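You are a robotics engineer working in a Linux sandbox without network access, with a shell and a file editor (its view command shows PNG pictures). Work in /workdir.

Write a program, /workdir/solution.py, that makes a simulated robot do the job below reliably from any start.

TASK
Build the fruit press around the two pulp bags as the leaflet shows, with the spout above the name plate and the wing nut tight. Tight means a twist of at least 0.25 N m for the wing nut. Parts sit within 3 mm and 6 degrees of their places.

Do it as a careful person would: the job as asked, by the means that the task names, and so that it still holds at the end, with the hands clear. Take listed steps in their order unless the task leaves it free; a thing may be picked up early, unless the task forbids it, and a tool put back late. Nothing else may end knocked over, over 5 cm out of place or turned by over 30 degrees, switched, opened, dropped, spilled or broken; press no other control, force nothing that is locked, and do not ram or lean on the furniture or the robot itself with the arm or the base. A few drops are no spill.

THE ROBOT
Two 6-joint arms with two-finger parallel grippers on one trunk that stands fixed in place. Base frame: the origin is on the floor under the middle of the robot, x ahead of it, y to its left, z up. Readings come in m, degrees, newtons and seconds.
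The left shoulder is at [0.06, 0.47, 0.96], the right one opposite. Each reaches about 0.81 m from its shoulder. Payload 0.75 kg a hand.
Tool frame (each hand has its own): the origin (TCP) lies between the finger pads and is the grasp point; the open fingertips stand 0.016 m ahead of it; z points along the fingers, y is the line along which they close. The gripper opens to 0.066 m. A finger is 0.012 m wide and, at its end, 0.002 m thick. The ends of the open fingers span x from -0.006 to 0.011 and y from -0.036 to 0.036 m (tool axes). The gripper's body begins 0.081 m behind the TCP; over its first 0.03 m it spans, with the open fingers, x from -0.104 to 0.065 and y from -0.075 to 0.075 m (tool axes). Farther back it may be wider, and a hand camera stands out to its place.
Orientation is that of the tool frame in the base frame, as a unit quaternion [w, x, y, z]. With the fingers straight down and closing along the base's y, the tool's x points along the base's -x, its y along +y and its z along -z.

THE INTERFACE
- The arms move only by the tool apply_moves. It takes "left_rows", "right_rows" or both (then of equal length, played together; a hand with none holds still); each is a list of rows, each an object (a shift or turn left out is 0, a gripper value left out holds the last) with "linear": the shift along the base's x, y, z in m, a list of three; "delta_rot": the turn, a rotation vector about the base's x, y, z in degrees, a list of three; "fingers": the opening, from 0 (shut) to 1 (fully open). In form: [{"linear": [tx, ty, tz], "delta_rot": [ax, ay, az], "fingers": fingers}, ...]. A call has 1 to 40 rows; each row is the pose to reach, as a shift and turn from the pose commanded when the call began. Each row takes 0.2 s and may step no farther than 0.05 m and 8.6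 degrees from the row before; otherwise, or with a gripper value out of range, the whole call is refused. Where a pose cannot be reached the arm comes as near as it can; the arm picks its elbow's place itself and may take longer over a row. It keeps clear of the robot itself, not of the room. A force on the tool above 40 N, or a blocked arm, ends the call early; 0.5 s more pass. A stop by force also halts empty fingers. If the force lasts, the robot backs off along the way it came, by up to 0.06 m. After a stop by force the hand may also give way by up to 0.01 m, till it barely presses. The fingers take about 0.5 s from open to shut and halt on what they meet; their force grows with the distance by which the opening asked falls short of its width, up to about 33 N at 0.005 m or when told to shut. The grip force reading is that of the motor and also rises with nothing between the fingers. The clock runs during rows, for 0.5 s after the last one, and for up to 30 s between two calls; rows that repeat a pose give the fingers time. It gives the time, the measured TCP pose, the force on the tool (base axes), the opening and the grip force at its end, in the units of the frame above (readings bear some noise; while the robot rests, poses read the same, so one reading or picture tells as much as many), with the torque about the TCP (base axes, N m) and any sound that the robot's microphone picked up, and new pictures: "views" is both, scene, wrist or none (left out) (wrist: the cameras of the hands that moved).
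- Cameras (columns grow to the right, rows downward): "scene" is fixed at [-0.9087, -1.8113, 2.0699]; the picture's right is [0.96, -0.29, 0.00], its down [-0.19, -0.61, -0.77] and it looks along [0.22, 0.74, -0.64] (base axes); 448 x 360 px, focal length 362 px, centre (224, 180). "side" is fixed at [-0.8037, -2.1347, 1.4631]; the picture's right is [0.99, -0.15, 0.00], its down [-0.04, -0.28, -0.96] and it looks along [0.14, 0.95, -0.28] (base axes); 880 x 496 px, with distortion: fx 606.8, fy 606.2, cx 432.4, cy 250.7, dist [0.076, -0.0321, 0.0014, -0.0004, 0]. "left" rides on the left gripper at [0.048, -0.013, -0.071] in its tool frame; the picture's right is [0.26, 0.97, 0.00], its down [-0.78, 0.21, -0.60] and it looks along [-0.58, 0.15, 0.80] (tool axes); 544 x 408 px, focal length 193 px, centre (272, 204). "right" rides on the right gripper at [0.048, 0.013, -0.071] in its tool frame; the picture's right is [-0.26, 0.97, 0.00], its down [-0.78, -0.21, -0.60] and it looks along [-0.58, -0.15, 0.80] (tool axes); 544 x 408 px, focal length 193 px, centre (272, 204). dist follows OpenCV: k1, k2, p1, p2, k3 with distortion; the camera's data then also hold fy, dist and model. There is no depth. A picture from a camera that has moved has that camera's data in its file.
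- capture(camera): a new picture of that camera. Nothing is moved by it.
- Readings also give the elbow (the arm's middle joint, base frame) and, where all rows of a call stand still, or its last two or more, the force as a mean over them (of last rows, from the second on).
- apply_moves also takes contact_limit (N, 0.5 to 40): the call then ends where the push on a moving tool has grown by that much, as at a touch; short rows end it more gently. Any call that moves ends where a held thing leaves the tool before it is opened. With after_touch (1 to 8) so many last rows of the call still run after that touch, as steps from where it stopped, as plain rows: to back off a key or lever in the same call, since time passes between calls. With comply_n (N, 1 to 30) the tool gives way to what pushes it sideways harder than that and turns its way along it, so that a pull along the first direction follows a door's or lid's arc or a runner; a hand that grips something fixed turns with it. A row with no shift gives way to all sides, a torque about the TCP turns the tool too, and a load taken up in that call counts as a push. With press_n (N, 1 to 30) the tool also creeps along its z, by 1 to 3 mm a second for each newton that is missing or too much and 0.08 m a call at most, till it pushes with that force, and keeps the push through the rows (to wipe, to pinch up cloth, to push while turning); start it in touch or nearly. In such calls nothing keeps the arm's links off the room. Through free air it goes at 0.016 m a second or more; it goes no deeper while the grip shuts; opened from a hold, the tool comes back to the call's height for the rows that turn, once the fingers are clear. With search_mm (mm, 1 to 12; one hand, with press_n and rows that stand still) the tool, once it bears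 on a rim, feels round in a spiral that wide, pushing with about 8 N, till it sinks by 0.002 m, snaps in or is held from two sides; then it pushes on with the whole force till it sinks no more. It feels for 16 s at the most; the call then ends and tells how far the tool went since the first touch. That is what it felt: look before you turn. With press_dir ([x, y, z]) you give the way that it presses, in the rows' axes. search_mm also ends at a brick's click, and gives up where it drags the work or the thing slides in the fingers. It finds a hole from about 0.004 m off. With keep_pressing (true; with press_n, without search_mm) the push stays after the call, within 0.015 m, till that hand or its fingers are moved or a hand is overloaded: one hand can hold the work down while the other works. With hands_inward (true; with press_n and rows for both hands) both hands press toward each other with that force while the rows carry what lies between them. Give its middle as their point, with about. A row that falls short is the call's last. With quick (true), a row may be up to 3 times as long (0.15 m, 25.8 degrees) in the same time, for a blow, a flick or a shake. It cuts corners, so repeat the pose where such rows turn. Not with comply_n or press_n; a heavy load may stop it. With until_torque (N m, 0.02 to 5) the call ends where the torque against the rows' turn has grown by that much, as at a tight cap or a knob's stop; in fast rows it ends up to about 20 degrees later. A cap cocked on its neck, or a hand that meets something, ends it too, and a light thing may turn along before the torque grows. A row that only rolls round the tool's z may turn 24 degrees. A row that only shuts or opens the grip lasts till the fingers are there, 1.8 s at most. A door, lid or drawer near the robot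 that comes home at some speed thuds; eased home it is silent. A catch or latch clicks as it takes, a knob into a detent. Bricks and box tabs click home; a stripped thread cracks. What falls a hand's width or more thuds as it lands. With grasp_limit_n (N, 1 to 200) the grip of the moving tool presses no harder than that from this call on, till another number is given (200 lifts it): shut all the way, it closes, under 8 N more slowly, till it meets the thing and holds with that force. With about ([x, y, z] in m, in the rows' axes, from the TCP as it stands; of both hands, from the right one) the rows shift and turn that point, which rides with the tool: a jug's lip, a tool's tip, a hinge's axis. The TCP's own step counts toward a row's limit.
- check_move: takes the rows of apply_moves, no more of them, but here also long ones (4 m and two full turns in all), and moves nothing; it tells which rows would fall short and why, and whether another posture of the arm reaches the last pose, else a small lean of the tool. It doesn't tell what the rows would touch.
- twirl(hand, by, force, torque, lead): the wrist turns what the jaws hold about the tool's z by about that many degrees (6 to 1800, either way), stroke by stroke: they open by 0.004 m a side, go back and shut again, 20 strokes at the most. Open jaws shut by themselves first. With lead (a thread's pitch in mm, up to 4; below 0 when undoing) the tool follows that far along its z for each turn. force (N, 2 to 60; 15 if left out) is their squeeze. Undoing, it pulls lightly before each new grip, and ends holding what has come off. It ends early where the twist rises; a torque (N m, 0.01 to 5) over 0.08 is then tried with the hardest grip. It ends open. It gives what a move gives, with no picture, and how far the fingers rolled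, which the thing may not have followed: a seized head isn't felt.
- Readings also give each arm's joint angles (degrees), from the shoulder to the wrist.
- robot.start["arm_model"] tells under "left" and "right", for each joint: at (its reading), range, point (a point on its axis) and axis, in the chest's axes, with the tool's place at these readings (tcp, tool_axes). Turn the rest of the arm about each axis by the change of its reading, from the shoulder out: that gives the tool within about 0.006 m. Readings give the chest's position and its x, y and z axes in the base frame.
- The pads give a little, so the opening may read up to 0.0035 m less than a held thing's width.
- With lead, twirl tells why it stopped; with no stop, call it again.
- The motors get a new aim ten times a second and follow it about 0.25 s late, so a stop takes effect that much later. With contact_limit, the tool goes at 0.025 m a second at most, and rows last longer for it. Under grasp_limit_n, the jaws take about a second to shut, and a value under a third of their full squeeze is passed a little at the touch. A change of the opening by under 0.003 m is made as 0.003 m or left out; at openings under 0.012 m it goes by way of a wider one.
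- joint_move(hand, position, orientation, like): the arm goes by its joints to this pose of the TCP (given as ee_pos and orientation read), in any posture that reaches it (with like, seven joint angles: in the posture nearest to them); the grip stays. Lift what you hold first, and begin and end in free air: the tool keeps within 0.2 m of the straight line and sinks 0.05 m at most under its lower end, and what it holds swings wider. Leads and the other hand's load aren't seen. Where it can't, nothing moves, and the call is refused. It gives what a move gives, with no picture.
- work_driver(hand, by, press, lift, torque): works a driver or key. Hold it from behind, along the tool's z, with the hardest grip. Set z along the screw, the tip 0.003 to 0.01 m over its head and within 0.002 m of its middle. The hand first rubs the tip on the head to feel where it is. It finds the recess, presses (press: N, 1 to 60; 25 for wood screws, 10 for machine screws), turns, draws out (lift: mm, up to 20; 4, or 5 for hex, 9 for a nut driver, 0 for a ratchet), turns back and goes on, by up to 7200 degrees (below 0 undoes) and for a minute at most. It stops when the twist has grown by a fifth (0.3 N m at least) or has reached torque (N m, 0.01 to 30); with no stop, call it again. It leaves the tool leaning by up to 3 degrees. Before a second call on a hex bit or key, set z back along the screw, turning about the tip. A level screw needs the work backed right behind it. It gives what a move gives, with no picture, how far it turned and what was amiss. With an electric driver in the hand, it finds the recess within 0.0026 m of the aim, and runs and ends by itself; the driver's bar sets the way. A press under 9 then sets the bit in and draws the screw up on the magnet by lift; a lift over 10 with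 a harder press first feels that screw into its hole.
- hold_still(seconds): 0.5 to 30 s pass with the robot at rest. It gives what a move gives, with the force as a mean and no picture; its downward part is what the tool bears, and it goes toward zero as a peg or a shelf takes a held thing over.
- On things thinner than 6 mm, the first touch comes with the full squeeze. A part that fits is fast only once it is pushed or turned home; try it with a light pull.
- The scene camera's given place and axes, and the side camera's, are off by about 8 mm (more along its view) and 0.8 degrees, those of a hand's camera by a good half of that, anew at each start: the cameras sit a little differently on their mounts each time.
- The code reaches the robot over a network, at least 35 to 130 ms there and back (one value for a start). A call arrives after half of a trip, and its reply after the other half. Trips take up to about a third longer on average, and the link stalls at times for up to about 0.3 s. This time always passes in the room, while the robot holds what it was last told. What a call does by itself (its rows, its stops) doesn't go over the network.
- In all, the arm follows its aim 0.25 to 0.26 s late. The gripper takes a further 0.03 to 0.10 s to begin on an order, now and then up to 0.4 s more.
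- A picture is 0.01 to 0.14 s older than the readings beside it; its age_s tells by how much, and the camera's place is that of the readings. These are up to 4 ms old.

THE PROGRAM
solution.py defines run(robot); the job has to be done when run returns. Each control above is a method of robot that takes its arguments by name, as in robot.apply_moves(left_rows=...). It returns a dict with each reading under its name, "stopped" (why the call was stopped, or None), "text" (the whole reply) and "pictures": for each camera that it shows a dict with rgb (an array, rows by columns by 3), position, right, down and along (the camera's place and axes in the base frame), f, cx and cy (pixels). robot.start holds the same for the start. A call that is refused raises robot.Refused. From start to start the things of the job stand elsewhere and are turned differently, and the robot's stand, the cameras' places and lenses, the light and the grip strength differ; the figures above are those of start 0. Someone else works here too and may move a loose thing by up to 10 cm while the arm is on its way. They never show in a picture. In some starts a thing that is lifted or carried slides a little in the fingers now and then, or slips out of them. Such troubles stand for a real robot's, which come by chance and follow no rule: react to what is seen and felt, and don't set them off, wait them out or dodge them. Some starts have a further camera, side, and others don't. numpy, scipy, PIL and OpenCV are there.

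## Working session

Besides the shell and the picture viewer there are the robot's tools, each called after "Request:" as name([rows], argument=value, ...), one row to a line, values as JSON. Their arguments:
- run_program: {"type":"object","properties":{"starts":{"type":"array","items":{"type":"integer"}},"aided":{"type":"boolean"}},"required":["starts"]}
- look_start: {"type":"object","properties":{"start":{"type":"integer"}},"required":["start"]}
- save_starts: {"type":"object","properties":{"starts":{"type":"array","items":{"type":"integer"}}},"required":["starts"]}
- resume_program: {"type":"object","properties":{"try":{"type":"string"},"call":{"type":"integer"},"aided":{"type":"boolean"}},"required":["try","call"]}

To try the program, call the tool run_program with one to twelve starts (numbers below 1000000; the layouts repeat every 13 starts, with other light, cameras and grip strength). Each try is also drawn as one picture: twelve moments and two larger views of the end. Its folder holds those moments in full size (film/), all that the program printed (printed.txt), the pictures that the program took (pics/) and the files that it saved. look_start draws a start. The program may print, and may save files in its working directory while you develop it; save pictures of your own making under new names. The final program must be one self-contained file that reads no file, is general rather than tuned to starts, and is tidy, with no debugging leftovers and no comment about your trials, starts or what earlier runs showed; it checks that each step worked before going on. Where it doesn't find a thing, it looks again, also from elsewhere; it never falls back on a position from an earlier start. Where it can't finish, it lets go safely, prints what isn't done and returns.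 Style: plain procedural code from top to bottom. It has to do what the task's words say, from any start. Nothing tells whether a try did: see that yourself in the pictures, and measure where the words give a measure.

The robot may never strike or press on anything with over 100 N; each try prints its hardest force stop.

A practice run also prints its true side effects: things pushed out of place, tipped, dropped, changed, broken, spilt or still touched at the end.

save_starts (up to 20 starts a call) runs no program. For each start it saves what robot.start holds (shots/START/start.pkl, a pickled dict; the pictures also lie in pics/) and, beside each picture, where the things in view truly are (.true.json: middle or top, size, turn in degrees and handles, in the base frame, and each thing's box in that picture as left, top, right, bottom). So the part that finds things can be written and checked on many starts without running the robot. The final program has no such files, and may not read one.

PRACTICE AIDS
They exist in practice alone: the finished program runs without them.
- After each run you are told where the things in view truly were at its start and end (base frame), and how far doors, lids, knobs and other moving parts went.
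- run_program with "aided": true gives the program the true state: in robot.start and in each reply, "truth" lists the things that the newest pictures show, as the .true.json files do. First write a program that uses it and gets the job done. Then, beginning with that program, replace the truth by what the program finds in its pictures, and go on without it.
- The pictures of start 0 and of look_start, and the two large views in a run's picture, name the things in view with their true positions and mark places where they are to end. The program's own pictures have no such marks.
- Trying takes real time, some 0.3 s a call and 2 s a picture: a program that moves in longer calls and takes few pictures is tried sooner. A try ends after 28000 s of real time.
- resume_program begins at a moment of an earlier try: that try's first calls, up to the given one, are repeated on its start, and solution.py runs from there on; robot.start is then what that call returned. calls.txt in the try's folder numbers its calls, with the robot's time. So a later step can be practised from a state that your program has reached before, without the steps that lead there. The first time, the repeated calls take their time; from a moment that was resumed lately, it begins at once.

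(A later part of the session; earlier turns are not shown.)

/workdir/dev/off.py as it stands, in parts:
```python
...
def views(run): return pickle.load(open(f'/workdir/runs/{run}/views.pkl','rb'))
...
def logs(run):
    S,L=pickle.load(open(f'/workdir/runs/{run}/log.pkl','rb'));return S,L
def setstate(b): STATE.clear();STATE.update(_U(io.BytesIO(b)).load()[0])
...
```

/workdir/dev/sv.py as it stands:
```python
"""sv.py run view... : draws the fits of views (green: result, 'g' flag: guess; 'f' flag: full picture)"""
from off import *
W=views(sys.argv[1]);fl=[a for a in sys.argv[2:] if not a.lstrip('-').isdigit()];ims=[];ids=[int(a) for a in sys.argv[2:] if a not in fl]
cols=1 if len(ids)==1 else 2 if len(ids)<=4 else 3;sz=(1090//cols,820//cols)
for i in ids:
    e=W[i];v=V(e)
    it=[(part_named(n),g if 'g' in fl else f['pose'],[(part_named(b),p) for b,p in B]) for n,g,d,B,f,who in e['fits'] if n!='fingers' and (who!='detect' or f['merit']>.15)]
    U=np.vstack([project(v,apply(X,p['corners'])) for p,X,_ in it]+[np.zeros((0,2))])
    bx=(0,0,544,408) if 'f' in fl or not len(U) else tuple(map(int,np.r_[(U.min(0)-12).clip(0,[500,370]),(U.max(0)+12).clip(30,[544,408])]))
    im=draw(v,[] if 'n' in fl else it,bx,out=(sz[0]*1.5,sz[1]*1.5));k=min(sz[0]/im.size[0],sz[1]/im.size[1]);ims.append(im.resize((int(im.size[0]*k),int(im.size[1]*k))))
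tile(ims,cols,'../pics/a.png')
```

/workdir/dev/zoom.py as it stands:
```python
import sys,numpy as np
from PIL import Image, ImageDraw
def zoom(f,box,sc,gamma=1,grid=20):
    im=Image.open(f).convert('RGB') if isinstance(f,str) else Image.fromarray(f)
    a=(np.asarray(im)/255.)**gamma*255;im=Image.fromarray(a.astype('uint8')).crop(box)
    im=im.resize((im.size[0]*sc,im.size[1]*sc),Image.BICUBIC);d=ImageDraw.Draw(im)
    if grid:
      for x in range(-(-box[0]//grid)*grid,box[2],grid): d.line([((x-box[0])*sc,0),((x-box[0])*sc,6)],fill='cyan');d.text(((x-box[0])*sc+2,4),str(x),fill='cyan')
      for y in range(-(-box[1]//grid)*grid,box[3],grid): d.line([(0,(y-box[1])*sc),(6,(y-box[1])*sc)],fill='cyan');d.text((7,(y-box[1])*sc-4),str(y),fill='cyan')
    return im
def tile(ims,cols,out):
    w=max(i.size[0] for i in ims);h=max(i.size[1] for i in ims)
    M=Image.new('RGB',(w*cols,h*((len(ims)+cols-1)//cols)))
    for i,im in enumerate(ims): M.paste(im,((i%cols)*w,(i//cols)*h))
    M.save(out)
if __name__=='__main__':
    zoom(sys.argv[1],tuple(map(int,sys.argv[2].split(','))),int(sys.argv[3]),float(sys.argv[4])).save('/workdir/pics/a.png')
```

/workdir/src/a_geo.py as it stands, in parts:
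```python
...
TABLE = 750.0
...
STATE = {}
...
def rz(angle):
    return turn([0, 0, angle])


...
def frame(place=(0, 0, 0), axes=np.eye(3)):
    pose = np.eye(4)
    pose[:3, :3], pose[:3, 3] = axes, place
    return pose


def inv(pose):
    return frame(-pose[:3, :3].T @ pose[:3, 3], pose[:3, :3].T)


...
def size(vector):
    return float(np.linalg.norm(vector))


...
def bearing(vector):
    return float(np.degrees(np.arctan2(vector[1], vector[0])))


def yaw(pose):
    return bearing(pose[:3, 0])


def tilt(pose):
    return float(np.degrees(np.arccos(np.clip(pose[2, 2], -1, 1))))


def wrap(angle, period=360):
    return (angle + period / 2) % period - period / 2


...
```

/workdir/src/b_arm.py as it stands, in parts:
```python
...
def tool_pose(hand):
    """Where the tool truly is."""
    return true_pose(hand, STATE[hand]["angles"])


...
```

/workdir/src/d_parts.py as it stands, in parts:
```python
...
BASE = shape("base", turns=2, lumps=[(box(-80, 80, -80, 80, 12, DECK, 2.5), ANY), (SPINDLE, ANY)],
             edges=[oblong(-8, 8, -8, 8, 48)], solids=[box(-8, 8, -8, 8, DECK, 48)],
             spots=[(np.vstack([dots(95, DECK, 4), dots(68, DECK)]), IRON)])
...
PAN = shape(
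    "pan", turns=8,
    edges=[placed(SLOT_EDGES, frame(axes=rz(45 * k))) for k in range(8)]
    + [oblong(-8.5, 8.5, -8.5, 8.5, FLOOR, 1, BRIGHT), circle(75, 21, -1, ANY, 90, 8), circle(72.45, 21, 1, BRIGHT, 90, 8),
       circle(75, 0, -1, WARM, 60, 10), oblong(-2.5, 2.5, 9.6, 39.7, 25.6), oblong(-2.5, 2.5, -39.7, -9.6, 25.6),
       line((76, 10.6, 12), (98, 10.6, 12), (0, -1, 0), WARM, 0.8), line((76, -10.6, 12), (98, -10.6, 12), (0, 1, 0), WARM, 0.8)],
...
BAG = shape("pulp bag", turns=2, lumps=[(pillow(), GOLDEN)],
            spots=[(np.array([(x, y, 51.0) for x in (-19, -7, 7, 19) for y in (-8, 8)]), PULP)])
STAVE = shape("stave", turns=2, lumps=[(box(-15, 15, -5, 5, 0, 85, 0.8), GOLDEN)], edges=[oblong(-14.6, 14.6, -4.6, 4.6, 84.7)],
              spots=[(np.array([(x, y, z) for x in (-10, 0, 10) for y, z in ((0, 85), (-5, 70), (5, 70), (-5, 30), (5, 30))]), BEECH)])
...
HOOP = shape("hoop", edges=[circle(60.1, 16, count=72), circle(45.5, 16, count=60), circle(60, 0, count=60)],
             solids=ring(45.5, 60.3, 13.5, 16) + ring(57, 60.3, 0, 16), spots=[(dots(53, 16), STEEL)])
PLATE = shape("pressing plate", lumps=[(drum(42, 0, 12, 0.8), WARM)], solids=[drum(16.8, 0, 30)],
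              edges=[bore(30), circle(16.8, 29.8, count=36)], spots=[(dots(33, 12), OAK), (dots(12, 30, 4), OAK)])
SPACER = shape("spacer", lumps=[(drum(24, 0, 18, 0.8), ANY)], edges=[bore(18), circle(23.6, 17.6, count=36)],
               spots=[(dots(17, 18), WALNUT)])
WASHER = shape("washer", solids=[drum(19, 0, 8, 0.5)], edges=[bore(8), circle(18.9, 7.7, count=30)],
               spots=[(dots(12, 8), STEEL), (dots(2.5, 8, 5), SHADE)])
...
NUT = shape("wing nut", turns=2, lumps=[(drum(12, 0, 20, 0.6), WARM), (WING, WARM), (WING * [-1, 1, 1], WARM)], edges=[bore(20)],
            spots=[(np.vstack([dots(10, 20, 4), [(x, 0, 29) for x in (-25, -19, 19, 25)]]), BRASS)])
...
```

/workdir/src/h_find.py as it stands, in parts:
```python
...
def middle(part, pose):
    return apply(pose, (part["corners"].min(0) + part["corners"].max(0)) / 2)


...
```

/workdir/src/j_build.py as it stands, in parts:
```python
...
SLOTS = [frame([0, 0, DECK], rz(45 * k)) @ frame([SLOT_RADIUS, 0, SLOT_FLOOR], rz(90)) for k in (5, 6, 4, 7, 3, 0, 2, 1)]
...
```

```bash
cd /workdir/dev; cat > tr.py <<'E'
from off import *
NAMES={'press base':BASE,'juice pan':PAN,'pulp bag':BAG,'basket stave':STAVE,'basket hoop':HOOP,'pressing plate':PLATE,'spacer block':SPACER,'thrust washer':WASHER,'wing nut':NUT}
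def things(T,name): return [t for t in T or [] if t['name']==name]
def P(t): return frame(1000*np.array(t['centre']),rz(t['yaw']-90*(t['name'] in('press base','juice pan'))))
E
python - <<'E'
from tr import *
S,L=logs('032_start28');W=views('032_start28')
print(things(W[57]['truth'],'pulp bag')[0]);print([ (n,len(L[n].get('truth') or [])) for n in range(300,312)])
E
cd ..; awk '/STEP 3/{p=1} /STEP 5/{p=0} p' runs/032_start28/notes.txt | sed 's/  */ /g; s/\[ /[/g; s/\. / /g' | cut -c1-110 | grep -v SITS
```

```text
{'name': 'pulp bag', 'centre': [0.3, -0.127, 0.826], 'size': [0.056, 0.029, 0.054], 'yaw': -128.0, 'tilt': 0, 'foot_top_z': [0.799, 0.853]}
[(300, 16), (301, 16), (302, 16), (303, 16), (304, 16), (305, 16), (306, 16), (307, 16), (308, 16), (309, 16), (310, 16), (311, 16)]
[218 v43] STEP 3 pulp bag 612.20
[224 v44] sight_loose pulp bag 0.55 0.63 [0.7 0.4 -0.2 0.1 -0 2.5]
[232 v45] sight_load pulp bag 0.63 0.69 [1.1 0.4 -0.5 1.6 -0.2 2.9]
[232 v45] sight_load pulp bag 0.63 0.70 [-0.1 0.8 -1.3 2.4 4 2.2]
[232 v45] room 5.43
[243 v46] sight_load pulp bag 0.11 0.30 [2.8 5.4 -1 -0.7 -4.6 -5.2]
[243 v46] sight_load pulp bag 0.55 0.66 [2.9 8.7 -18.7 11 -5.8 -3.2]
[243 v46] sight_press base 0.53 0.75 [0.1 -0.3 2.5 0.1 0.1 -0.6]
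[243 v46] miss [-3.7 -6.7 14.3 -10.1 6.1 2.6]
[249 v47] sight_load pulp bag 0.49 0.68 [2.6 2.1 -1.5 0 -2.4 -1.4]
[249 v47] sight_load pulp bag 0.57 0.68 [2.9 3.3 -1.3 3 -3.2 -1.2]
[249 v47] sight_press base 0.51 0.72 [0.3 -0.1 -0.2 0 0.1 -0 ]
[249 v47] miss [0 -0.8 1.9 0 2.2 1.6]
[254 v48] sight_load pulp bag 0.49 0.67 [0.4 0.5 -0.2 0.1 -0.3 -0.5]
[254 v48] sight_load pulp bag 0.50 0.70 [0.6 1.2 -0.1 1.7 -0.7 -0.3]
[254 v48] sight_press base 0.50 0.71 [-0.2 0 -0.1 0 0 0.3]
[254 v48] miss [0.7 -1.4 1.1 -0.4 0.3 0.9]
[259 v49] sight_load pulp bag 0.48 0.67 [0.4 0.5 0.2 0.2 -0.1 -0.2]
[259 v49] sight_load pulp bag 0.49 0.68 [0.5 1.4 0.3 2.5 -0.6 -0.2]
[259 v49] sight_press base 0.52 0.73 [0 0.1 0.1 0 0.1 -0.1]
[259 v49] miss [0.5 -2.4 0.7 -0.5 0 0.3]
[262 v49] down 0.50 [-1.4 -1.2 1.8 -0.4 -0 -0.2]
[265 v50] check_seat pulp bag 0.60 0.68 [-2 -2 1.8 0.9 -1.4 -1.1]
[265 v50] check_seat pulp bag 0.65 0.74 [-1.8 -1 1.7 4.4 -2.2 -1.9]
[265 v50] STEP 4 pulp bag 746.20
[268 v51] sight_loose pulp bag 0.47 0.54 [0.2 0.8 -0 -0 0 -0.9]
[277 v52] sight_load pulp bag 0.39 0.51 [-0.3 -2.9 0.8 -5.2 2.2 6.3]
[277 v52] sight_load pulp bag 0.38 0.49 [-2.5 -2.9 1.4 -5.6 4.4 4.7]
[277 v52] room 6.13
[286 v53] sight_load pulp bag 0.40 0.48 [0.5 -1.1 -0.2 -0.7 -2 1.3]
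[286 v53] sight_load pulp bag 0.41 0.48 [0.5 -2.7 -0.4 -2.8 -2.4 1.6]
[286 v53] sight_press base 0.53 0.75 [-0.1 -0.2 -0.1 -0.1 0.1 -0 ]
[286 v53] miss [1.2 -0.4 2.8 0.3 2.1 -0.8]
[291 v54] sight_load pulp bag 0.41 0.49 [0.7 -0.4 -0 -0.6 -0.8 2.2]
[291 v54] sight_load pulp bag 0.48 0.52 [-0.7 -2.9 0 -4.5 0.6 -0.2]
[291 v54] sight_press base 0.52 0.74 [0.3 -0.2 -0 -0.1 0.1 0.1]
[291 v54] miss [0.9 0.9 -0.1 0.5 0.5 -1.9]
[296 v55] sight_load pulp bag 0.46 0.54 [-0 -0.3 -0.2 -0.2 -0.5 -0.5]
[296 v55] sight_load pulp bag 0.49 0.55 [0 -0.5 -0.3 -0.5 -0.4 -0.6]
[296 v55] sight_press base 0.51 0.73 [-0 0 0.1 -0.1 0.1 -0 ]
[296 v55] miss [1.1 0.6 1.6 -0.2 0.5 1 ]
[301 v56] sight_load pulp bag 0.48 0.54 [-0.2 -0.3 -0.3 -0 -0 -0.3]
[301 v56] sight_load pulp bag 0.49 0.55 [-0.4 -0.8 -0.4 -0.6 0.1 -0.5]
[301 v56] sight_press base 0.52 0.74 [0.2 0.1 -0.1 -0.1 0.1 0.2]
[301 v56] miss [1.4 0.5 -0.1 -0 0.2 0.5]
[304 v56] down 0.50 [-1.8 -0.1 1 -0.2 0 -0.4]
[307 v57] check_seat pulp bag 0.20 0.23 [4.1 -0.1 -1 0.2 2.8 -1.2]
[307 v57] check_seat pulp bag 0.30 0.34 [8.5 0.1 -0.5 -1.5 -9 3.4]
[311 v58] check_seat pulp bag 0.18 0.24 [2.3 -0.2 0.7 0.2 0.6 -0.1]
[311 v58] check_seat pulp bag 0.37 0.52 [2.1 0.8 -1.4 2.7 -0.9 -20.7]
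[311 v58] MISHAP the pulp bag does not sit at its place
[316 v59] find_press base 0.41 0.64 [0.2 -1.2 -0 -0.3 -0 -0.4]
[319 v60] sight_loose pulp bag 0.44 0.52 [-2 0.5 0.3 -0 -0 -6.1]
[329 v61] sight_load pulp bag 0.48 0.58 [0.9 -2.5 1.7 -2.1 -8 -15.7]
[329 v61] sight_load pulp bag 0.49 0.67 [-1.8 -6.1 2.3 -12.1 -1.9 -16.4]
[329 v61] room 7.51
[334 v62] sight_load pulp bag 0.48 0.58 [-0.6 -0.3 -0.3 -0.4 1.5 -3.4]
[334 v62] sight_load pulp bag 0.57 0.65 [-0.3 2 -0.2 5.5 0.4 -4.5]
[334 v62] sight_press base 0.48 0.68 [-0.3 0.9 0.2 -0 0.1 0.4]
[334 v62] miss [0.8 1.1 0.2 0.4 -1.6 4 ]
[339 v63] sight_load pulp bag 0.53 0.63 [0.2 0.2 0.5 -0 0.2 0.9]
[339 v63] sight_load pulp bag 0.56 0.67 [0.5 1.9 0.7 4.6 -0.4 -0.2]
[339 v63] sight_press base 0.47 0.67 [-0.1 -0.1 0.1 -0 0 0.1]
[339 v63] miss [0.2 -0.3 -0 -0 -0.6 -1.1]
[342 v63] down 0.50 [-1.8 0.7 1.6 -0.5 0 0.1]
[345 v64] check_seat pulp bag 0.37 0.46 [-3.4 0.2 0.8 -0.8 -3.4 -5.3]
[345 v64] check_seat pulp bag 0.58 0.71 [-2.8 1.2 0.6 3.2 -4.5 -10.1]
[349 v65] check_seat pulp bag 0.22 0.32 [-3.5 0.2 -0.6 0.3 -1.4 -0.9]
[349 v65] check_seat pulp bag 0.43 0.59 [-5.1 2.2 -0.9 4.3 0.9 -7.4]
[349 v65] MISHAP the pulp bag does not sit at its place
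[354 v66] find_press base 0.41 0.65 [0.1 -0.5 0.4 -0.2 0 -0.4]
[356 v67] sight_loose pulp bag 0.44 0.58 [-0.5 -0.1 0.4 0 0 -1.5]
[366 v68] sight_load pulp bag 0.37 0.52 [-0.8 2.5 0.8 -0.3 0 -7.2]
[366 v68] sight_load pulp bag 0.38 0.53 [-0.8 2.6 0.9 -1.4 -0.3 -7.3]
[366 v68] room 6.24
[373 v69] sight_load pulp bag 0.38 0.50 [0.1 0.3 0.4 -0.4 -1 0.2]
[373 v69] sight_load pulp bag 0.39 0.51 [0 -0.2 0.4 -1.2 -0.8 0 ]
[373 v69] sight_press base 0.54 0.76 [-0.1 1.5 0.2 0.1 -0.1 0.4]
[373 v69] miss [-1.7 1.2 -1.1 0.3 1.1 -0 ]
[378 v70] sight_load pulp bag 0.42 0.54 [0.1 -0.2 0.2 -0 -0.6 -0.7]
[378 v70] sight_load pulp bag 0.43 0.55 [0.1 -0.2 0.2 -0.1 -0.4 -0.6]
[378 v70] sight_press base 0.53 0.76 [-0.2 -0.3 0 0 0 -0.1]
[378 v70] miss [-1.2 -2.4 2.1 -0.2 0.7 0.6]
[380 v71] sight_load pulp bag 0.43 0.56 [0 0 0.1 -0.1 -0.2 -0.5]
[380 v71] sight_load pulp bag 0.45 0.58 [0.1 0.2 0.2 -0 -0.4 -0.6]
[380 v71] sight_press base 0.54 0.76 [0 0.1 -0 0.1 -0.1 0.1]
[380 v71] miss [0.4 -0.5 -0.9 -0 0.2 0.8]
[383 v71] down 0.50 [0.8 -1.1 1.8 -0.6 -0.1 0 ]
[386 v72] check_seat pulp bag 0.47 0.60 [-0.2 -1.1 1.1 1 -0.1 -1.7]
[386 v72] check_seat pulp bag 0.53 0.67 [-0.3 -1.8 0.4 3.3 0.4 -3.3]
```

```bash
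cd /workdir/dev; cat > r2.py <<'E'
"""r2.py run name a b: true track of a thing (nearest to the hand) in the true press frame, against the belief"""
from tr import *
np.set_printoptions(precision=1)
run,name=sys.argv[1:3];S,L=logs(run);last=None
for n in range(int(sys.argv[3]),int(sys.argv[4])+1):
    r=L[n];h=r['hand'];setstate(S[n]);T=things(r.get('truth'),name)
    if not T: continue
    t=min(T,key=lambda t:size(P(t)[:3,3]-tool_pose(h)[:3,3]));B=P(things(r['truth'],'press base')[0]);B[2,3]=TABLE
    X=inv(B)@P(t);s=f"{X[:3,3]} yaw {wrap(yaw(X)-90,180):.0f} tilt {t['tilt']}"
    ld=STATE[h]['load']
    if ld: Y=inv(STATE['press'])@tool_pose(h)@ld[1];s+=f" | {middle(ld[0],Y)} {wrap(yaw(Y)-90,180):.0f} {tilt(Y):.0f}"
    if s!=last and r['who'][-2]!='shake': print(n,[w for w in r['who'] if w not in('send','_look0')][-2:][0][:9],s.replace('  ',' ').replace('  ',' '),f"op {STATE[h]['opening']:.0f}")
    last=s
E
python r2.py 032_start28 'pulp bag' 266 390; python sv.py 032_start28 52 56 57 58 63 72
```

```text
266 travel [-296.2 -258.3 31. ] yaw -77 tilt 0 op 47
275 close_on [-298.9 -264.9 32. ] yaw -84 tilt 3 | [-296.7 -263.1 30.7] 76 0 op 28
276 pick_up [-296.8 -265.5 69. ] yaw -84 tilt 3 | [-295.1 -263.7 67.9] 76 0 op 28
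277 look [-296.8 -265.5 69. ] yaw -84 tilt 3 | [-295.8 -263.4 68.7] 82 5 op 28
278 travel [-296.8 -265.5 263. ] yaw -84 tilt 3 | [-296.1 -262.4 263.4] 82 6 op 28
279 travel [-18. -27.9 253. ] yaw 23 tilt 3 | [-14.9 -28.3 253. ] 9 3 op 28
280 travel [21.2 1.1 96. ] yaw 14 tilt 2 | [23.8 0.8 95.8] -0 0 op 28
281 settle [22.2 1.3 91. ] yaw 13 tilt 3 | [24.9 1.2 90.5] -0 0 op 28
286 look [21.4 0.1 86. ] yaw 13 tilt 3 | [24.8 -0.1 85.7] 1 2 op 28
291 look [20.2 0.9 89. ] yaw 12 tilt 0 | [23.5 0.9 88.6] 2 1 op 28
296 look [20.2 0.9 88. ] yaw 10 tilt 1 | [23.7 0.9 86.9] -1 1 op 28
301 look [20.4 -0.1 90. ] yaw 10 tilt 1 | [23.9 0.8 88.6] -1 0 op 28
302 sink [20.2 0.9 82. ] yaw 11 tilt 1 | [23.9 1.1 81.1] -0 0 op 28
305 let_go [21.6 -0.9 76. ] yaw -27 tilt 0 op 36
306 let_go [-22.7 1.7 76. ] yaw -10 tilt 0 op 36
308 travel [21.6 -0.9 76. ] yaw -27 tilt 0 op 36
327 close_on [25.5 -0.1 76. ] yaw -23 tilt 1 | [23.5 -1. 74.5] -2 3 op 29
328 pick_up [ 26.5 0.1 113. ] yaw -23 tilt 1 | [ 23.7 -0.9 110.8] -2 3 op 29
329 look [ 26.7 -0.9 113. ] yaw -23 tilt 1 | [ 26.6 0.3 112.3] -18 10 op 29
330 travel [ 24.7 -1.3 259. ] yaw -23 tilt 1 | [ 24.7 -0.3 258.4] -17 10 op 29
331 travel [24.7 -1.3 97. ] yaw -5 tilt 9 | [25.1 -0.4 96.2] -0 0 op 29
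332 settle [22.5 -0.7 92. ] yaw -5 tilt 9 | [22.8 -0.1 91.8] 0 0 op 29
334 look [22.5 -0.7 89. ] yaw -5 tilt 9 | [22.3 1. 88.3] -4 2 op 29
335 settle [23.5 -0.5 87. ] yaw -1 tilt 7 | [23.2 0.8 85.7] 0 0 op 29
339 look [23.7 -1.5 89. ] yaw 0 tilt 8 | [22.5 -0.3 88.5] 1 1 op 29
340 sink [23.1 1.4 81. ] yaw -2 tilt 7 | [22.7 1.8 80.6] -0 1 op 29
343 let_go [27.1 2.2 76. ] yaw -2 tilt 2 op 36
344 let_go [27.5 0.2 76. ] yaw -11 tilt 0 op 36
364 close_on [28.4 0.4 76. ] yaw -11 tilt 0 | [26.5 0.5 75.2] 4 4 op 29
365 pick_up [ 28.6 -0.5 108. ] yaw -11 tilt 1 | [ 26.6 0.4 107.1] 4 5 op 29
366 look [ 29.8 -1.3 108. ] yaw -11 tilt 1 | [ 29.2 -2.9 107.5] -3 5 op 29
367 travel [23.3 0.5 90. ] yaw -8 tilt 4 | [23.8 -1.2 90.1] 0 0 op 29
368 settle [23.1 1.4 90. ] yaw -8 tilt 4 | [23.5 0.1 90.2] 0 0 op 29
373 look [21. 2. 90.] yaw -7 tilt 4 | [21.2 0.9 89.6] 0 1 op 29
378 look [21.8 -1.9 86. ] yaw -7 tilt 3 | [22.1 -2.4 86.4] -1 1 op 29
380 look [22.4 0.3 89. ] yaw -7 tilt 4 | [23.1 -0.4 89.4] -1 0 op 29
381 sink [21. 2. 79.] yaw -6 tilt 4 | [21.4 1.2 78.8] -0 0 op 29
384 let_go [21.6 4.2 76. ] yaw -6 tilt 0 op 36
390 travel [-22.7 1.7 76. ] yaw -10 tilt 0 op 44
```

View /workdir/pics/a.png

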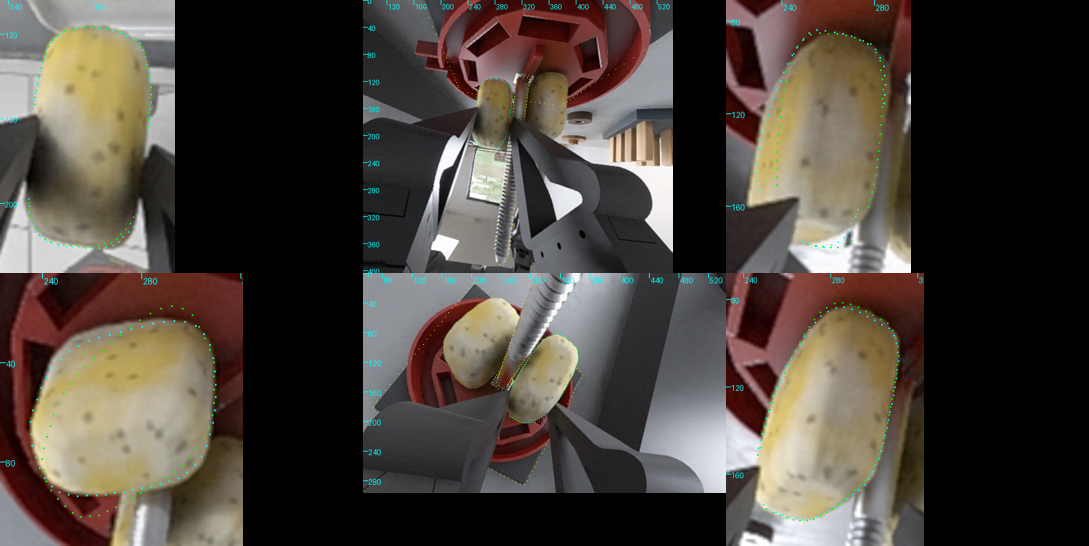

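```bash
cd /workdir/dev; sed -i "s/ and r\['who'\]\[-2\]!='shake'/ and (r['who'][-2]!='shake' or 'sink' in r['who'])/" r2.py; python r2.py 032_start28 'pulp bag' 302 305; cat > r3.py <<'E'
from tr import *
np.set_printoptions(precision=1)
for run in sys.argv[1:]:
  S,L=logs(run)
  for n in L:
    r=L[n];h=r['hand']
    if not(r['who'][-3:-1] in(['let_go','fingers'],['close_on','fingers'])): continue
    c='close_on' in r['who']
    setstate(S[n if c else n-2]);ld=STATE[h]['load']
    if not ld or ld[0] is not BAG: continue
    def tr(m):
        T=things(L[m]['truth'],'pulp bag');t=min(T,key=lambda t:size(P(t)[:3,3]-tool_pose(h)[:3,3]));B=P(things(L[m]['truth'],'press base')[0]);B[2,3]=TABLE
        X=inv(B)@P(t);return t,f"{X[:3,3].round().astype(int)} y{wrap(yaw(X)-90,180):.0f} t{t['tilt']}"
    if c:
        ty=bearing(tool_pose(h)[:3,1])-90
        print(run[-2:],n,'skew',*[f"{wrap(tr(m)[0]['yaw']-ty,180):.0f}" for m in (n-1,n+1)],f"op {STATE[h]['opening']:.1f} lean {180-tilt(tool_pose(h)):.0f} camtop {tool_pose(h)[2,0]>0}",end=' ')
    else:
        Y=inv(STATE['press'])@tool_pose(h)@ld[1];print('belief',middle(BAG,Y).round().astype(int),'true',tr(n-1)[1],'>',tr(n+1)[1],'end',tr(min(max(L),n+330))[1] if things(L[min(max(L),n+330)]['truth'],'pulp bag') else '')
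E
python r3.py 032_start{20,21,22,23,25,28,30} | sed 's/  */ /g'
```

```text
302 sink [20.2 0.9 82. ] yaw 11 tilt 1 | [23.9 1.1 81.1] -0 0 op 28
303 sink [20.2 0.9 80. ] yaw 11 tilt 1 | [24.1 1.7 78.4] -0 0 op 28
304 sink [20.4 -0.1 78. ] yaw 11 tilt 1 op 28
305 let_go [21.6 -0.9 76. ] yaw -27 tilt 0 op 36
20 203 skew 0 0 op 27.2 lean 43 camtop True belief [-22 -1 78] true [-24 1 77] y-3 t3 > [-24 1 76] y-3 t0 end [-23 0 76] y-4 t0
20 249 skew 1 1 op 26.8 lean 43 camtop True belief [23 1 78] true [22 -1 76] y-2 t2 > [23 0 76] y-2 t0 end [24 -1 76] y-3 t0
21 194 skew -0 -0 op 26.6 lean 43 camtop True belief [-23 1 80] true [-21 3 78] y-4 t6 > [-20 1 76] y-2 t0 end [-20 1 76] y-2 t0
21 233 skew 0 0 op 26.8 lean 43 camtop True belief [22 0 78] true [23 1 77] y-3 t6 > [25 1 76] y-3 t0 end [24 0 76] y0 t0
22 231 skew -2 -2 op 27.2 lean 40 camtop False belief [-21 -1 76] true [-22 2 81] y-6 t2 > [-22 1 76] y-6 t0 end [-22 1 76] y-5 t0
22 270 skew -3 -3 op 26.8 lean 55 camtop False belief [21 1 80] true [24 -1 78] y-3 t3 > [22 -2 76] y-3 t0 end [22 -2 76] y-3 t0
23 203 skew -2 -1 op 27.0 lean 43 camtop True belief [-22 0 78] true [-22 1 77] y-2 t5 > [-20 0 76] y-2 t0 end [-20 0 76] y-1 t0
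23 233 skew -1 -0 op 26.8 lean 43 camtop True belief [24 0 78] true [21 0 77] y-3 t3 > [23 -1 76] y-3 t0 end [24 0 76] y-2 t0
25 209 skew -13 -12 op 27.8 lean 43 camtop True belief [-23 1 78] true [-22 -1 77] y-1 t6 > [-21 0 76] y-1 t0 end [-21 0 76] y-1 t0
25 236 skew 1 1 op 27.0 lean 25 camtop False belief [22 0 79] true [23 0 77] y2 t1 > [23 0 76] y2 t0 end [23 1 76] y2 t0
28 230 skew 2 2 op 27.2 lean 43 camtop True belief [-22 2 80] true [-21 0 79] y1 t7 > [-20 3 76] y0 t0 end [-23 2 76] y-10 t0
28 275 skew 26 20 op 28.3 lean 47 camtop False belief [24 2 78] true [20 0 78] y11 t1 > [22 -1 76] y-27 t0 end [22 3 76] y-5 t0
28 327 skew -24 -20 op 28.8 lean 40 camtop True belief [21 3 81] true [25 -1 78] y-2 t7 > [27 0 76] y-11 t0 end [21 3 76] y-5 t0
28 364 skew -15 -15 op 29.2 lean 36 camtop False belief [22 1 78] true [21 2 77] y-6 t4 > [22 4 76] y-6 t0 end [21 3 76] y-5 t0
30 213 skew -1 84 op 26.9 lean 43 camtop True 30 231 skew -0 -0 op 26.9 lean 43 camtop True belief [-22 1 81] true [-23 0 78] y-2 t2 > [-22 0 76] y-2 t0 end [-22 0 76] y-2 t0
```

```bash
cd /workdir; awk '/STEP 6/{p=1} /STEP 7/{p=0} /STEP 11/{p=1} p' runs/032_start22/notes.txt | sed 's/  */ /g; s/\[ /[/g; s/\. / /g' | cut -c1-100 | grep -v 'SITS\|sight_rack\|sight_press\|find_press' | head -64; cd dev; python r2.py 032_start22 'basket stave' 362 365
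```

```text
[348 v62] STEP 6 stave 972.90
[352 v63] sight_loose stave 0.68 0.70 [-2.5 -0.9 -0.3 -0.1 -0.1 0.6]
[361 v64] sight_load stave 0.48 0.51 [-1.9 -0.2 -2.9 0.4 -0.4 -0 ]
[361 v64] sight_load stave 0.69 0.72 [0.3 0.4 -7.7 -0.6 1.2 -0 ]
[361 v64] room 7.56
[364 v64] STOPPED stopped in row 5 (right hand): the held thing left the tool; the commanded pose is
[364 v64] TEXT heard: thud
[364 v64] MISHAP stopped in row 5 (right hand): the held thing left the tool; the commanded pose is 
[372 v66] sight_loose stave 0.69 0.71 [-3.5 -1.7 -0.2 -0.1 -0.1 0.9]
[382 v67] sight_load stave 0.52 0.56 [-2.9 -0.8 -0.8 -0.7 2.2 -0.1]
[382 v67] sight_load stave 0.68 0.74 [-1.8 -1 -3.1 -1.8 4 -0.1]
[382 v67] room 3.72
[392 v68] sight_load stave 0.48 0.58 [1.1 2.6 -2 0.4 -0.3 0.1]
[392 v68] sight_load stave 0.49 0.59 [1 2.3 -2.5 -0.1 -0.2 0.1]
[392 v68] miss [-0.6 -1.1 1.5 -0.2 0.2 0 ]
[397 v69] sight_load stave 0.51 0.65 [1.1 2.6 -0.3 1.3 -0.6 0 ]
[397 v69] sight_load stave 0.51 0.65 [1.2 2.6 -0.3 1.3 -0.6 0 ]
[397 v69] miss [-0.9 -2.4 -2.1 -1.2 0.6 0.1]
[402 v70] sight_load stave 0.51 0.64 [0.2 0.7 0 0.5 -0.1 0 ]
[402 v70] sight_load stave 0.51 0.64 [0.2 0.7 0 0.5 -0.1 0 ]
[402 v70] miss [0.5 1.1 4.2 -0.1 -0.1 -0.2]
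[407 v71] sight_load stave 0.52 0.66 [0 -0.1 -0.3 -0 -0 -0.1]
[407 v71] sight_load stave 0.53 0.67 [-0.1 -0.2 -0.6 0.1 -0 -0 ]
[407 v71] miss [-0.9 -0.6 -0.6 -0.1 -0.1 0.2]
[410 v71] down 6 [0.9 0.6 4.2 0.2 -0.5 -0.3]
[417 v71] down 6 [0.2 -0.2 -1.3 0 -0.1 -0.1]
[420 v71] down 0 [0.2 -0.8 0.5 0.4 -0.3 -0.1]
[421 v71] MISHAP a place is out of reach
[428 v73] check_seat stave 0.60 0.76 [-0.3 -0.2 0.1 0.2 -0.1 -0.1]
[428 v73] check_seat stave 0.61 0.77 [-0.7 -0.7 0.9 0.1 0.1 -0.4]
[582 v97] STEP 11 stave 1620.30
[586 v98] sight_loose stave 0.69 0.70 [-2.8 -2.7 -0.9 -0.2 -0.1 0.2]
[594 v99] sight_load stave 0.75 0.80 [1.1 0.4 0.2 -0.1 0.1 -0.1]
[594 v99] sight_load stave 0.77 0.81 [1.3 0.4 -0.1 -0.2 0.7 -0.1]
[594 v99] room 7.13
[603 v100] sight_load stave 0.61 0.64 [-0.5 -0.5 0.2 -0.4 0.2 0 ]
[603 v100] sight_load stave 0.61 0.64 [-0.5 -0.5 0.2 -0.5 0.3 0 ]
[603 v100] miss [1.4 -1.6 -1.4 0.3 -0.2 -0.4]
[608 v101] sight_load stave 0.66 0.69 [-0 0 -0.1 -0.1 -0 -0 ]
[608 v101] sight_load stave 0.66 0.69 [0 0.2 -0.3 -0.5 0.1 -0 ]
[608 v101] miss [-0.6 0.9 1.3 0.5 0.1 -0.2]
[613 v102] sight_load stave 0.66 0.69 [0 -0 0.1 -0.2 0 -0.1]
[613 v102] sight_load stave 0.66 0.69 [0 -0 0 -0.4 0.1 -0.1]
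[613 v102] miss [-0.9 0.2 0.1 0.4 0.1 -0.3]
[617 v103] sight_load stave 0.65 0.67 [0 0.1 -0.1 -0 -0 -0 ]
[617 v103] sight_load stave 0.64 0.67 [0.1 0.1 -0.3 -0.3 0.1 -0 ]
[617 v103] miss [-0.3 0.2 -0.3 -0 0 -0.4]
[620 v103] down 6 [1.2 0.8 4 0.8 -0.7 -0.3]
[626 v103] down 6 [0.3 0.9 3.4 1 -0.5 -0.2]
[629 v103] down 0 [1.1 2.6 8 1.6 -0.8 -0.4]
[636 v103] down 0 [0.6 0.3 0.9 0.3 -0.2 0.2]
[639 v104] check_seat stave 0.28 0.31 [0.3 0.1 -0.5 -0.3 -0.8 -0.4]
[639 v104] check_seat stave 0.44 0.49 [1.9 4.8 7 -15.6 0.7 1.6]
[642 v105] check_seat stave 0.17 0.24 [-0.8 -1.1 -0.2 1.9 -1.4 -0.7]
[642 v105] check_seat stave 0.48 0.50 [1.2 8.8 3.6 -13.5 2.9 -9.7]
[642 v105] MISHAP the stave does not sit at its place
[649 v107] sight_loose stave 0.33 0.35 [-0.9 1.9 -0.1 -0 -0 1 ]
[649 v107] MISHAP the stave is not where it was
[656 v109] <genexpr> rack of staves 0.06 0.12 [-0.1 0.1 -0 -0 0 -0.1]
[656 v109] <genexpr> rack of staves 0.13 0.20 [-0.1 0.2 -0 -0 0 -0.1]
[656 v109] <genexpr> rack of staves 0.14 0.18 [0 0.3 0 -0 -0 0.2]
[658 v110] sight_loose stave 0.72 0.74 [-0.9 -2.1 -0.7 -0.1 0.1 -0.1]
[658 v110] MISHAP there is no room to grip the stave
[665 v112] <genexpr> rack of staves 0.05 0.11 [-0.9 -1.2 0 0 -0 -0.2]
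362 travel [-258. 68.9 200. ] yaw 33 tilt 1 | [-257.9 69.6 196.4] 34 1 op 29
363 travel [-98.9 -10.8 197. ] yaw -38 tilt 15 | [-99.1 -10.1 194.9] -37 16 op 29
364 travel [-35.7 -34.2 79. ] yaw 44 tilt 0 | [-63. -28.2 194.7] -57 13 op 0
365 let_off [-35.7 -34.2 79. ] yaw 44 tilt 0 op 0
```

```bash
cd /workdir; for r in 20 21 22 23 25 28; do awk '/STEP 5/{p=1} /STEP 13/{p=0} p' runs/032_start$r/notes.txt | sed 's/\[ */[/g; s/\]//g' | awk '/STEP/{printf "| "} $3=="down"{printf "%s:%s ",$4,$7} END{print ""}'; done; for r in 20 21 22 23 25 28; do awk '/STEP 2/{p=1} /STEP 3/{p=0} /STEP 13/{p=1} p' runs/032_start$r/notes.txt | sed 's/\[ */[/g; s/\]//g' | awk '/STEP/{printf "| "} $3=="down"{printf "%s:%s ",$4,$7} END{print ""}'; done; cd dev; python r2.py 032_start22 'basket stave' 617 638
```

```text
| 6:-3.5 0:0.4 | 6:-1.5 0:0.4 | 6:-2.8 0:-0.2 | 6:-0.1 0:1.1 | 6:0.3 0:0.5 | 6:-0.6 0:-0.2 | 6:-0. 0:-0.4 | 6:-1.8 0:0. 
| 6:-4.8 0:-0.1 | 6:0.7 0:1.8 | 6:3.3 0:0.8 | 6:0.5 0:-0.2 | 6:-0.3 0:0.2 | 6:-0.7 0:0.9 | 6:0.9 0:0.3 | 6:-0.3 0:0.6 
| 6:1.2 0:1.2 | 6:4.2 6:-1.3 0:0.5 | 6:-0.5 0:0.5 | 6:-1.5 0:1.7 | 6:-0.9 0:-0.6 | 6:0.3 0:0.2 | 6:4. 6:3.4 0:8. 0:0.9 
| 6:-0.4 0:0.1 | 6:1.1 0:1. | 6:-1.8 0:0.8 | 6:5.8 6:6. 6:4.7 6:6.1 6:6. 6:0.6 0:0.2 | 6:-0.3 0:0. | 6:-2. 0:-0.1 | 6:0.1 0:0.8 | 6:-1.1 0:-0.1 
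| 6:-3.3 0:1.8 | 6:-1. 0:0.7 | 6:-0.4 0:0.9 | 6:0.3 0:0.6 | 6:-0.3 0:-0. | 6:1. 0:0.7 | 6:-0.1 0:0.5 | 6:-0.4 0:0. 
| 6:0.1 0:0.4 | 6:1.4 0:-0.4 | 6:-2.1 0:-0.2 | 6:1.2 0:1.8 | 6:-0.7 0:0. | 6:-0.4 0:1.6 | 6:0.2 0:0. | 6:-0.2 0:1.7 
| 162.00:-4.5 9:-0.6 0:1.8 | 6:0.1 | 92.00:-1.1 0:0.3 | 62.00:0.4 0:0.8 | 44.00:-0.2 0:0.8 | 26.00:0.1 0:1.2 | 6.00:0.4 0:-0.6 | 
| 162.00:0.8 9:-0.1 0:2.6 | 6:1.9 | 92.00:-1.1 0:1. | 62.00:0.4 0:2. | 
| 162.00:1. 9:1.3 0:4. 0:2.3 
| 162.00:1.2 9:7.1 9:6.5 9:1.3 0:3.1 | 6:0.5 | 92.00:-0.2 0:1.1 | 62.00:1.9 0:0.7 | 44.00:0.5 0:1. | 26.00:-0.6 0:0.9 | 6.00:-0.4 0:-0.2 | 
| 162.00:0.8 9:7.6 9:7.9 9:0.4 0:3.5 0:2.9 | 6:0.1 | 92.00:0.1 0:2.2 | 62.00:1. 0:1.4 | 44.00:1. 0:1.2 | 26.00:2. 0:1.1 | 6.00:-0.2 0:0.2 | 
| 162.00:-2. 9:0.4 0:3. | 6:0.6 | 92.00:-0.1 0:1.3 | 62.00:-0.4 0:1.7 | 44.00:-0.8 0:1.7 | 26.00:-0.4 0:0.7 | 6.00:1.1 0:0.7 | 
617 look [-0.6 51. 97. ] yaw 89 tilt 1 | [-0.4 49.2 94.8] -90 0 op 29
618 sink [-1.6 50.8 91. ] yaw 88 tilt 2 | [-1.4 47.1 89. ] 90 1 op 29
619 sink [-1.6 50.8 91. ] yaw 89 tilt 3 | [-1.4 46.7 88.8] 90 1 op 29
620 sink [-1.6 50.8 91. ] yaw 88 tilt 2 | [-1.5 47.4 88.6] 90 1 op 29
621 settle [-0.8 52. 98. ] yaw 89 tilt 3 | [-1.7 48.7 95.4] 90 0 op 29
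624 sink [ 0.4 51.2 91. ] yaw 88 tilt 4 | [-0.5 47.1 88.3] 90 0 op 29
625 sink [ 0.6 50.2 91. ] yaw 89 tilt 5 | [-0.3 44.9 88. ] -90 1 op 29
626 sink [ 0.4 51.2 91. ] yaw 89 tilt 4 | [-0.4 46. 88.1] 90 1 op 29
627 sink [-0.2 49. 91. ] yaw 89 tilt 6 | [-0.7 43. 87.5] 90 1 op 29
628 sink [-0.4 50. 91. ] yaw 89 tilt 6 | [-0.8 43.7 87.1] -90 1 op 29
629 sink [-0.6 51. 91. ] yaw 88 tilt 5 | [-1. 45. 86.8] 90 2 op 29
630 settle [-1.8 51.8 91. ] yaw 88 tilt 5 | [-2.4 46.7 86.7] 90 1 op 29
635 sink [-0.6 51. 91. ] yaw 89 tilt 5 | [-0.8 46.9 80.6] -90 0 op 29
636 sink [-0.6 51. 91. ] yaw 89 tilt 5 op 29
637 let_go [ 0.2 32.8 85. ] yaw 77 tilt 29 op 37
```

```bash
cd /workdir/dev; cat > r4.py <<'E'
from tr import *
np.set_printoptions(precision=1)
R={}
for run in sys.argv[1:]:
  S,L=logs(run);row=[]
  for n in L:
    r=L[n];h=r['hand']
    if 'line_up' not in r['who'] or 'work_down' not in L.get(n+1,r)['who']: continue
    setstate(S[n]);ld=STATE[h]['load'];k=STATE['step']-5
    if ld[0] is not STAVE: continue
    m=next(m for m in range(n,n+200) if 'check_seat' in L[m]['who'])
    Y=tool_pose(h)@ld[1];G=STATE['press']@SLOTS[k]
    a,b=[min(things(L[j]['truth'],'basket stave'),key=lambda t:size(P(t)[:3,3]-middle(STAVE,Y))) for j in (n,m)]
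    e=((P(a)[:3,3]-P(b)[:3,3])-(middle(STAVE,Y)-middle(STAVE,G)))@G[:3,:3]
    row.append(f"{e[0]:.1f},{e[1]:.1f},{e[2]:.0f},t{a['tilt']}")
    if size(e)<7: R.setdefault(k,[]).append(e)
  print(run[-2:],'  '.join(row))
for k in R: print(k,np.mean(R[k],0),np.std(R[k],0))
E
python r4.py 032_start{20,21,22,23,25,28}; python sv.py 032_start22 103
```

```text
20 0.1,-0.1,0,t1  0.3,0.3,1,t0  0.0,-0.5,1,t0  -1.0,0.2,0,t1  -0.5,-1.9,1,t1  0.9,-0.4,1,t0  -0.0,-2.0,1,t1  -0.3,-2.1,1,t1
21 -0.2,0.1,1,t1  0.1,-1.6,0,t1  0.1,-2.3,1,t1  -0.3,0.1,0,t1  1.5,-2.0,2,t2  -1.1,-0.6,2,t1  -0.7,-1.5,1,t1  -1.2,-0.8,1,t0
22 1.5,0.4,-1,t0  1.2,-1.2,-1,t1  1.1,-1.4,1,t1  0.6,-1.8,0,t2  0.9,-1.1,1,t1  -0.2,-0.8,0,t0  0.6,-18.1,-4,t1
23 -0.9,0.1,1,t0  -0.3,-0.0,-0,t0  1.0,-1.6,0,t1  0.3,0.8,1,t0  0.4,-1.8,1,t1  -0.2,-2.5,1,t1  0.9,-1.1,1,t1  0.4,-3.2,5,t1
25 0.5,1.3,-1,t2  -0.0,1.7,-0,t1  -0.7,-0.7,0,t1  -1.5,-0.1,1,t1  -0.8,-2.0,1,t2  -0.2,-1.1,0,t1  -0.4,-1.8,1,t2  -1.0,-2.1,0,t1
28 -0.1,-1.2,1,t0  -0.1,0.1,1,t1  -0.1,-2.6,1,t2  0.8,-0.2,1,t0  -0.3,-1.5,1,t1  -0.9,-1.5,2,t1  -0.1,-0.1,1,t1  -0.5,-3.1,2,t1
0 [0.2 0.1 0. ] [0.7 0.7 0.8]
1 [ 0.2 -0.1  0.2] [0.5 1.1 0.6]
2 [ 0.2 -1.5  0.6] [0.7 0.8 0.2]
3 [-0.2 -0.2  0.5] [0.8 0.8 0.3]
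4 [ 0.2 -1.7  1.1] [0.8 0.3 0.3]
5 [-0.3 -1.2  1.1] [0.7 0.7 0.7]
6 [-0.1 -1.3  1.1] [0.5 0.7 0.2]
7 [-0.5 -2.3  1.9] [0.5 0.9 1.6]
```

```bash
cd /workdir/dev; grep -l "left the tool" ../runs/*/notes.txt | xargs -n1 dirname | xargs -n1 basename | tr '\n' ' '; echo; cat > r5.py <<'E'
from tr import *
np.set_printoptions(precision=0)
for run in sys.argv[1:]:
  try: S,L=logs(run)
  except Exception: continue
  for n in L:
    r=L[n]
    if r['stopped'] and 'left the tool' in r['stopped']:
        h=r['hand'];setstate(S[n-1]);ld=STATE[h]['load']
        k=sum('close_on' in L[m]['who'] for m in L if m<n)
        print(run,n,'pick',k,ld and ld[0]['name'],r['who'][-4:-1],r['stopped'][8:18],'z',L[n-1][h+'_ee_pos'][2],r[h+'_ee_pos'][2],'t',r['time'])
E
python r5.py $(grep -l "left the tool" ../runs/*/notes.txt | xargs -n1 dirname | xargs -n1 basename)
```

```text
012_start0 013_start0 016_start0 016_start3 016_start8 022_start3 025_start0 032_start22 032_start25 032_start28 032_start30 
012_start0 127 pick 1 None ['bring_base_near', 'draw_base', 'move'] in row 6 ( z 0.8091 0.8047 t 356.2
013_start0 136 pick 1 None ['bring_base_near', 'draw_base', 'move'] in row 5 ( z 0.8069 0.8004 t 366.6
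016_start0 94 pick 2 spacer ['put_down', 'travel', 'move'] in row 8 ( z 0.8803 0.7878 t 283.7
016_start3 101 pick 2 None ['bring_base_near', 'draw_base', 'move'] in row 6 ( z 0.7989 0.7959 t 305.0
016_start3 121 pick 3 None ['bring_base_near', 'draw_base', 'move'] in row 7 ( z 0.7994 0.7962 t 358.0
016_start3 141 pick 4 None ['bring_base_near', 'draw_base', 'move'] in row 7 ( z 0.7992 0.796 t 411.6
016_start8 105 pick 2 None ['bring_base_near', 'draw_base', 'move'] in row 6 ( z 0.7997 0.7968 t 316.8
016_start8 124 pick 3 None ['bring_base_near', 'draw_base', 'move'] in row 7 ( z 0.7994 0.7967 t 367.4
022_start3 93 pick 2 None ['bring_base_near', 'draw_base', 'move'] in row 7 ( z 0.7981 0.7953 t 286.8
022_start3 113 pick 3 None ['bring_base_near', 'draw_base', 'move'] in row 4 ( z 0.7982 0.7955 t 340.7
022_start3 133 pick 4 None ['bring_base_near', 'draw_base', 'move'] in row 5 ( z 0.7968 0.7954 t 395.0
025_start0 657 pick 16 pressing plate ['fetch', 'pick_up', 'move'] in row 13  z 0.7844 0.8244 t 1849.2
032_start22 364 pick 7 stave ['fetch', 'travel', 'move'] in row 5 ( z 1.0016 1.0023 t 1018.6
032_start25 711 pick 18 wing nut ['fetch', 'pick_up', 'move'] in row 9 ( z 0.7691 0.8067 t 1979.9
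032_start28 809 pick 19 washer ['fetch', 'pick_up', 'move'] in row 6 ( z 0.7664 0.7876 t 2237.5
032_start30 214 pick 3 pulp bag ['fetch', 'pick_up', 'move'] in row 12  z 0.7921 0.8309 t 627.0
```

```bash
cd /workdir; awk '/STEP 2/{p=1} p' runs/032_start27/notes.txt | sed 's/  */ /g; s/\[ /[/g; s/\. / /g' | cut -c1-100 | head -9; awk '/STEP 15/{p=1} p' runs/032_start21/notes.txt | sed 's/  */ /g; s/\[ /[/g; s/\. / /g' | cut -c1-100 | head -5; cd dev; python r2.py 032_start21 'spacer block' 661 672; python sv.py 032_start27 63 68 f
```

```text
[234 v61] STEP 2 pan 634.50
[238 v62] sight_press base 0.50 0.71 [-0 -2.4 1.6 -0.2 -0.1 0.2]
[241 v63] sight_loose pan 0.32 0.74 [-0.7 0.2 -0.8 0.2 -0.4 -0.2]
[241 v63] MISHAP the pan is not where it was
[247 v64] find_press base 0.55 0.64 [1.3 -3.6 -3.7 0.2 0.5 -0.3]
[252 v66] sight_loose pan 0.40 0.68 [-2.2 0.2 1.5 0.2 0.3 0.2]
[255 v67] sight_press base 0.49 0.69 [-1.3 3.3 1.6 -0.2 -0.2 0.3]
[258 v68] sight_loose pan 0.33 0.74 [-0.3 0.2 -0.4 0.1 -0.4 -0.2]
[258 v68] MISHAP the pan is not where it was
[660 v111] STEP 15 spacer 1901.20
[664 v112] sight_loose spacer 0.81 0.84 [-0.1 0.6 0 -0.1 -0 -0 ]
[671 v112] MISHAP the fingers missed the spacer
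[676 v113] find_press base 0.61 0.68 [-0.1 0.3 -0.4 0.5 -0.3 -0.1]
[678 v114] sight_loose spacer 0.81 0.83 [0.1 -0.7 0.4 -0 -0 -0 ]
661 travel [-177.4 177.  9. ] yaw 14 tilt 0 op 42
662 travel [ 3.8 382.3 9. ] yaw -30 tilt 0 op 64
665 settle [ 6.2 473.5 9. ] yaw -33 tilt 0 op 64
```

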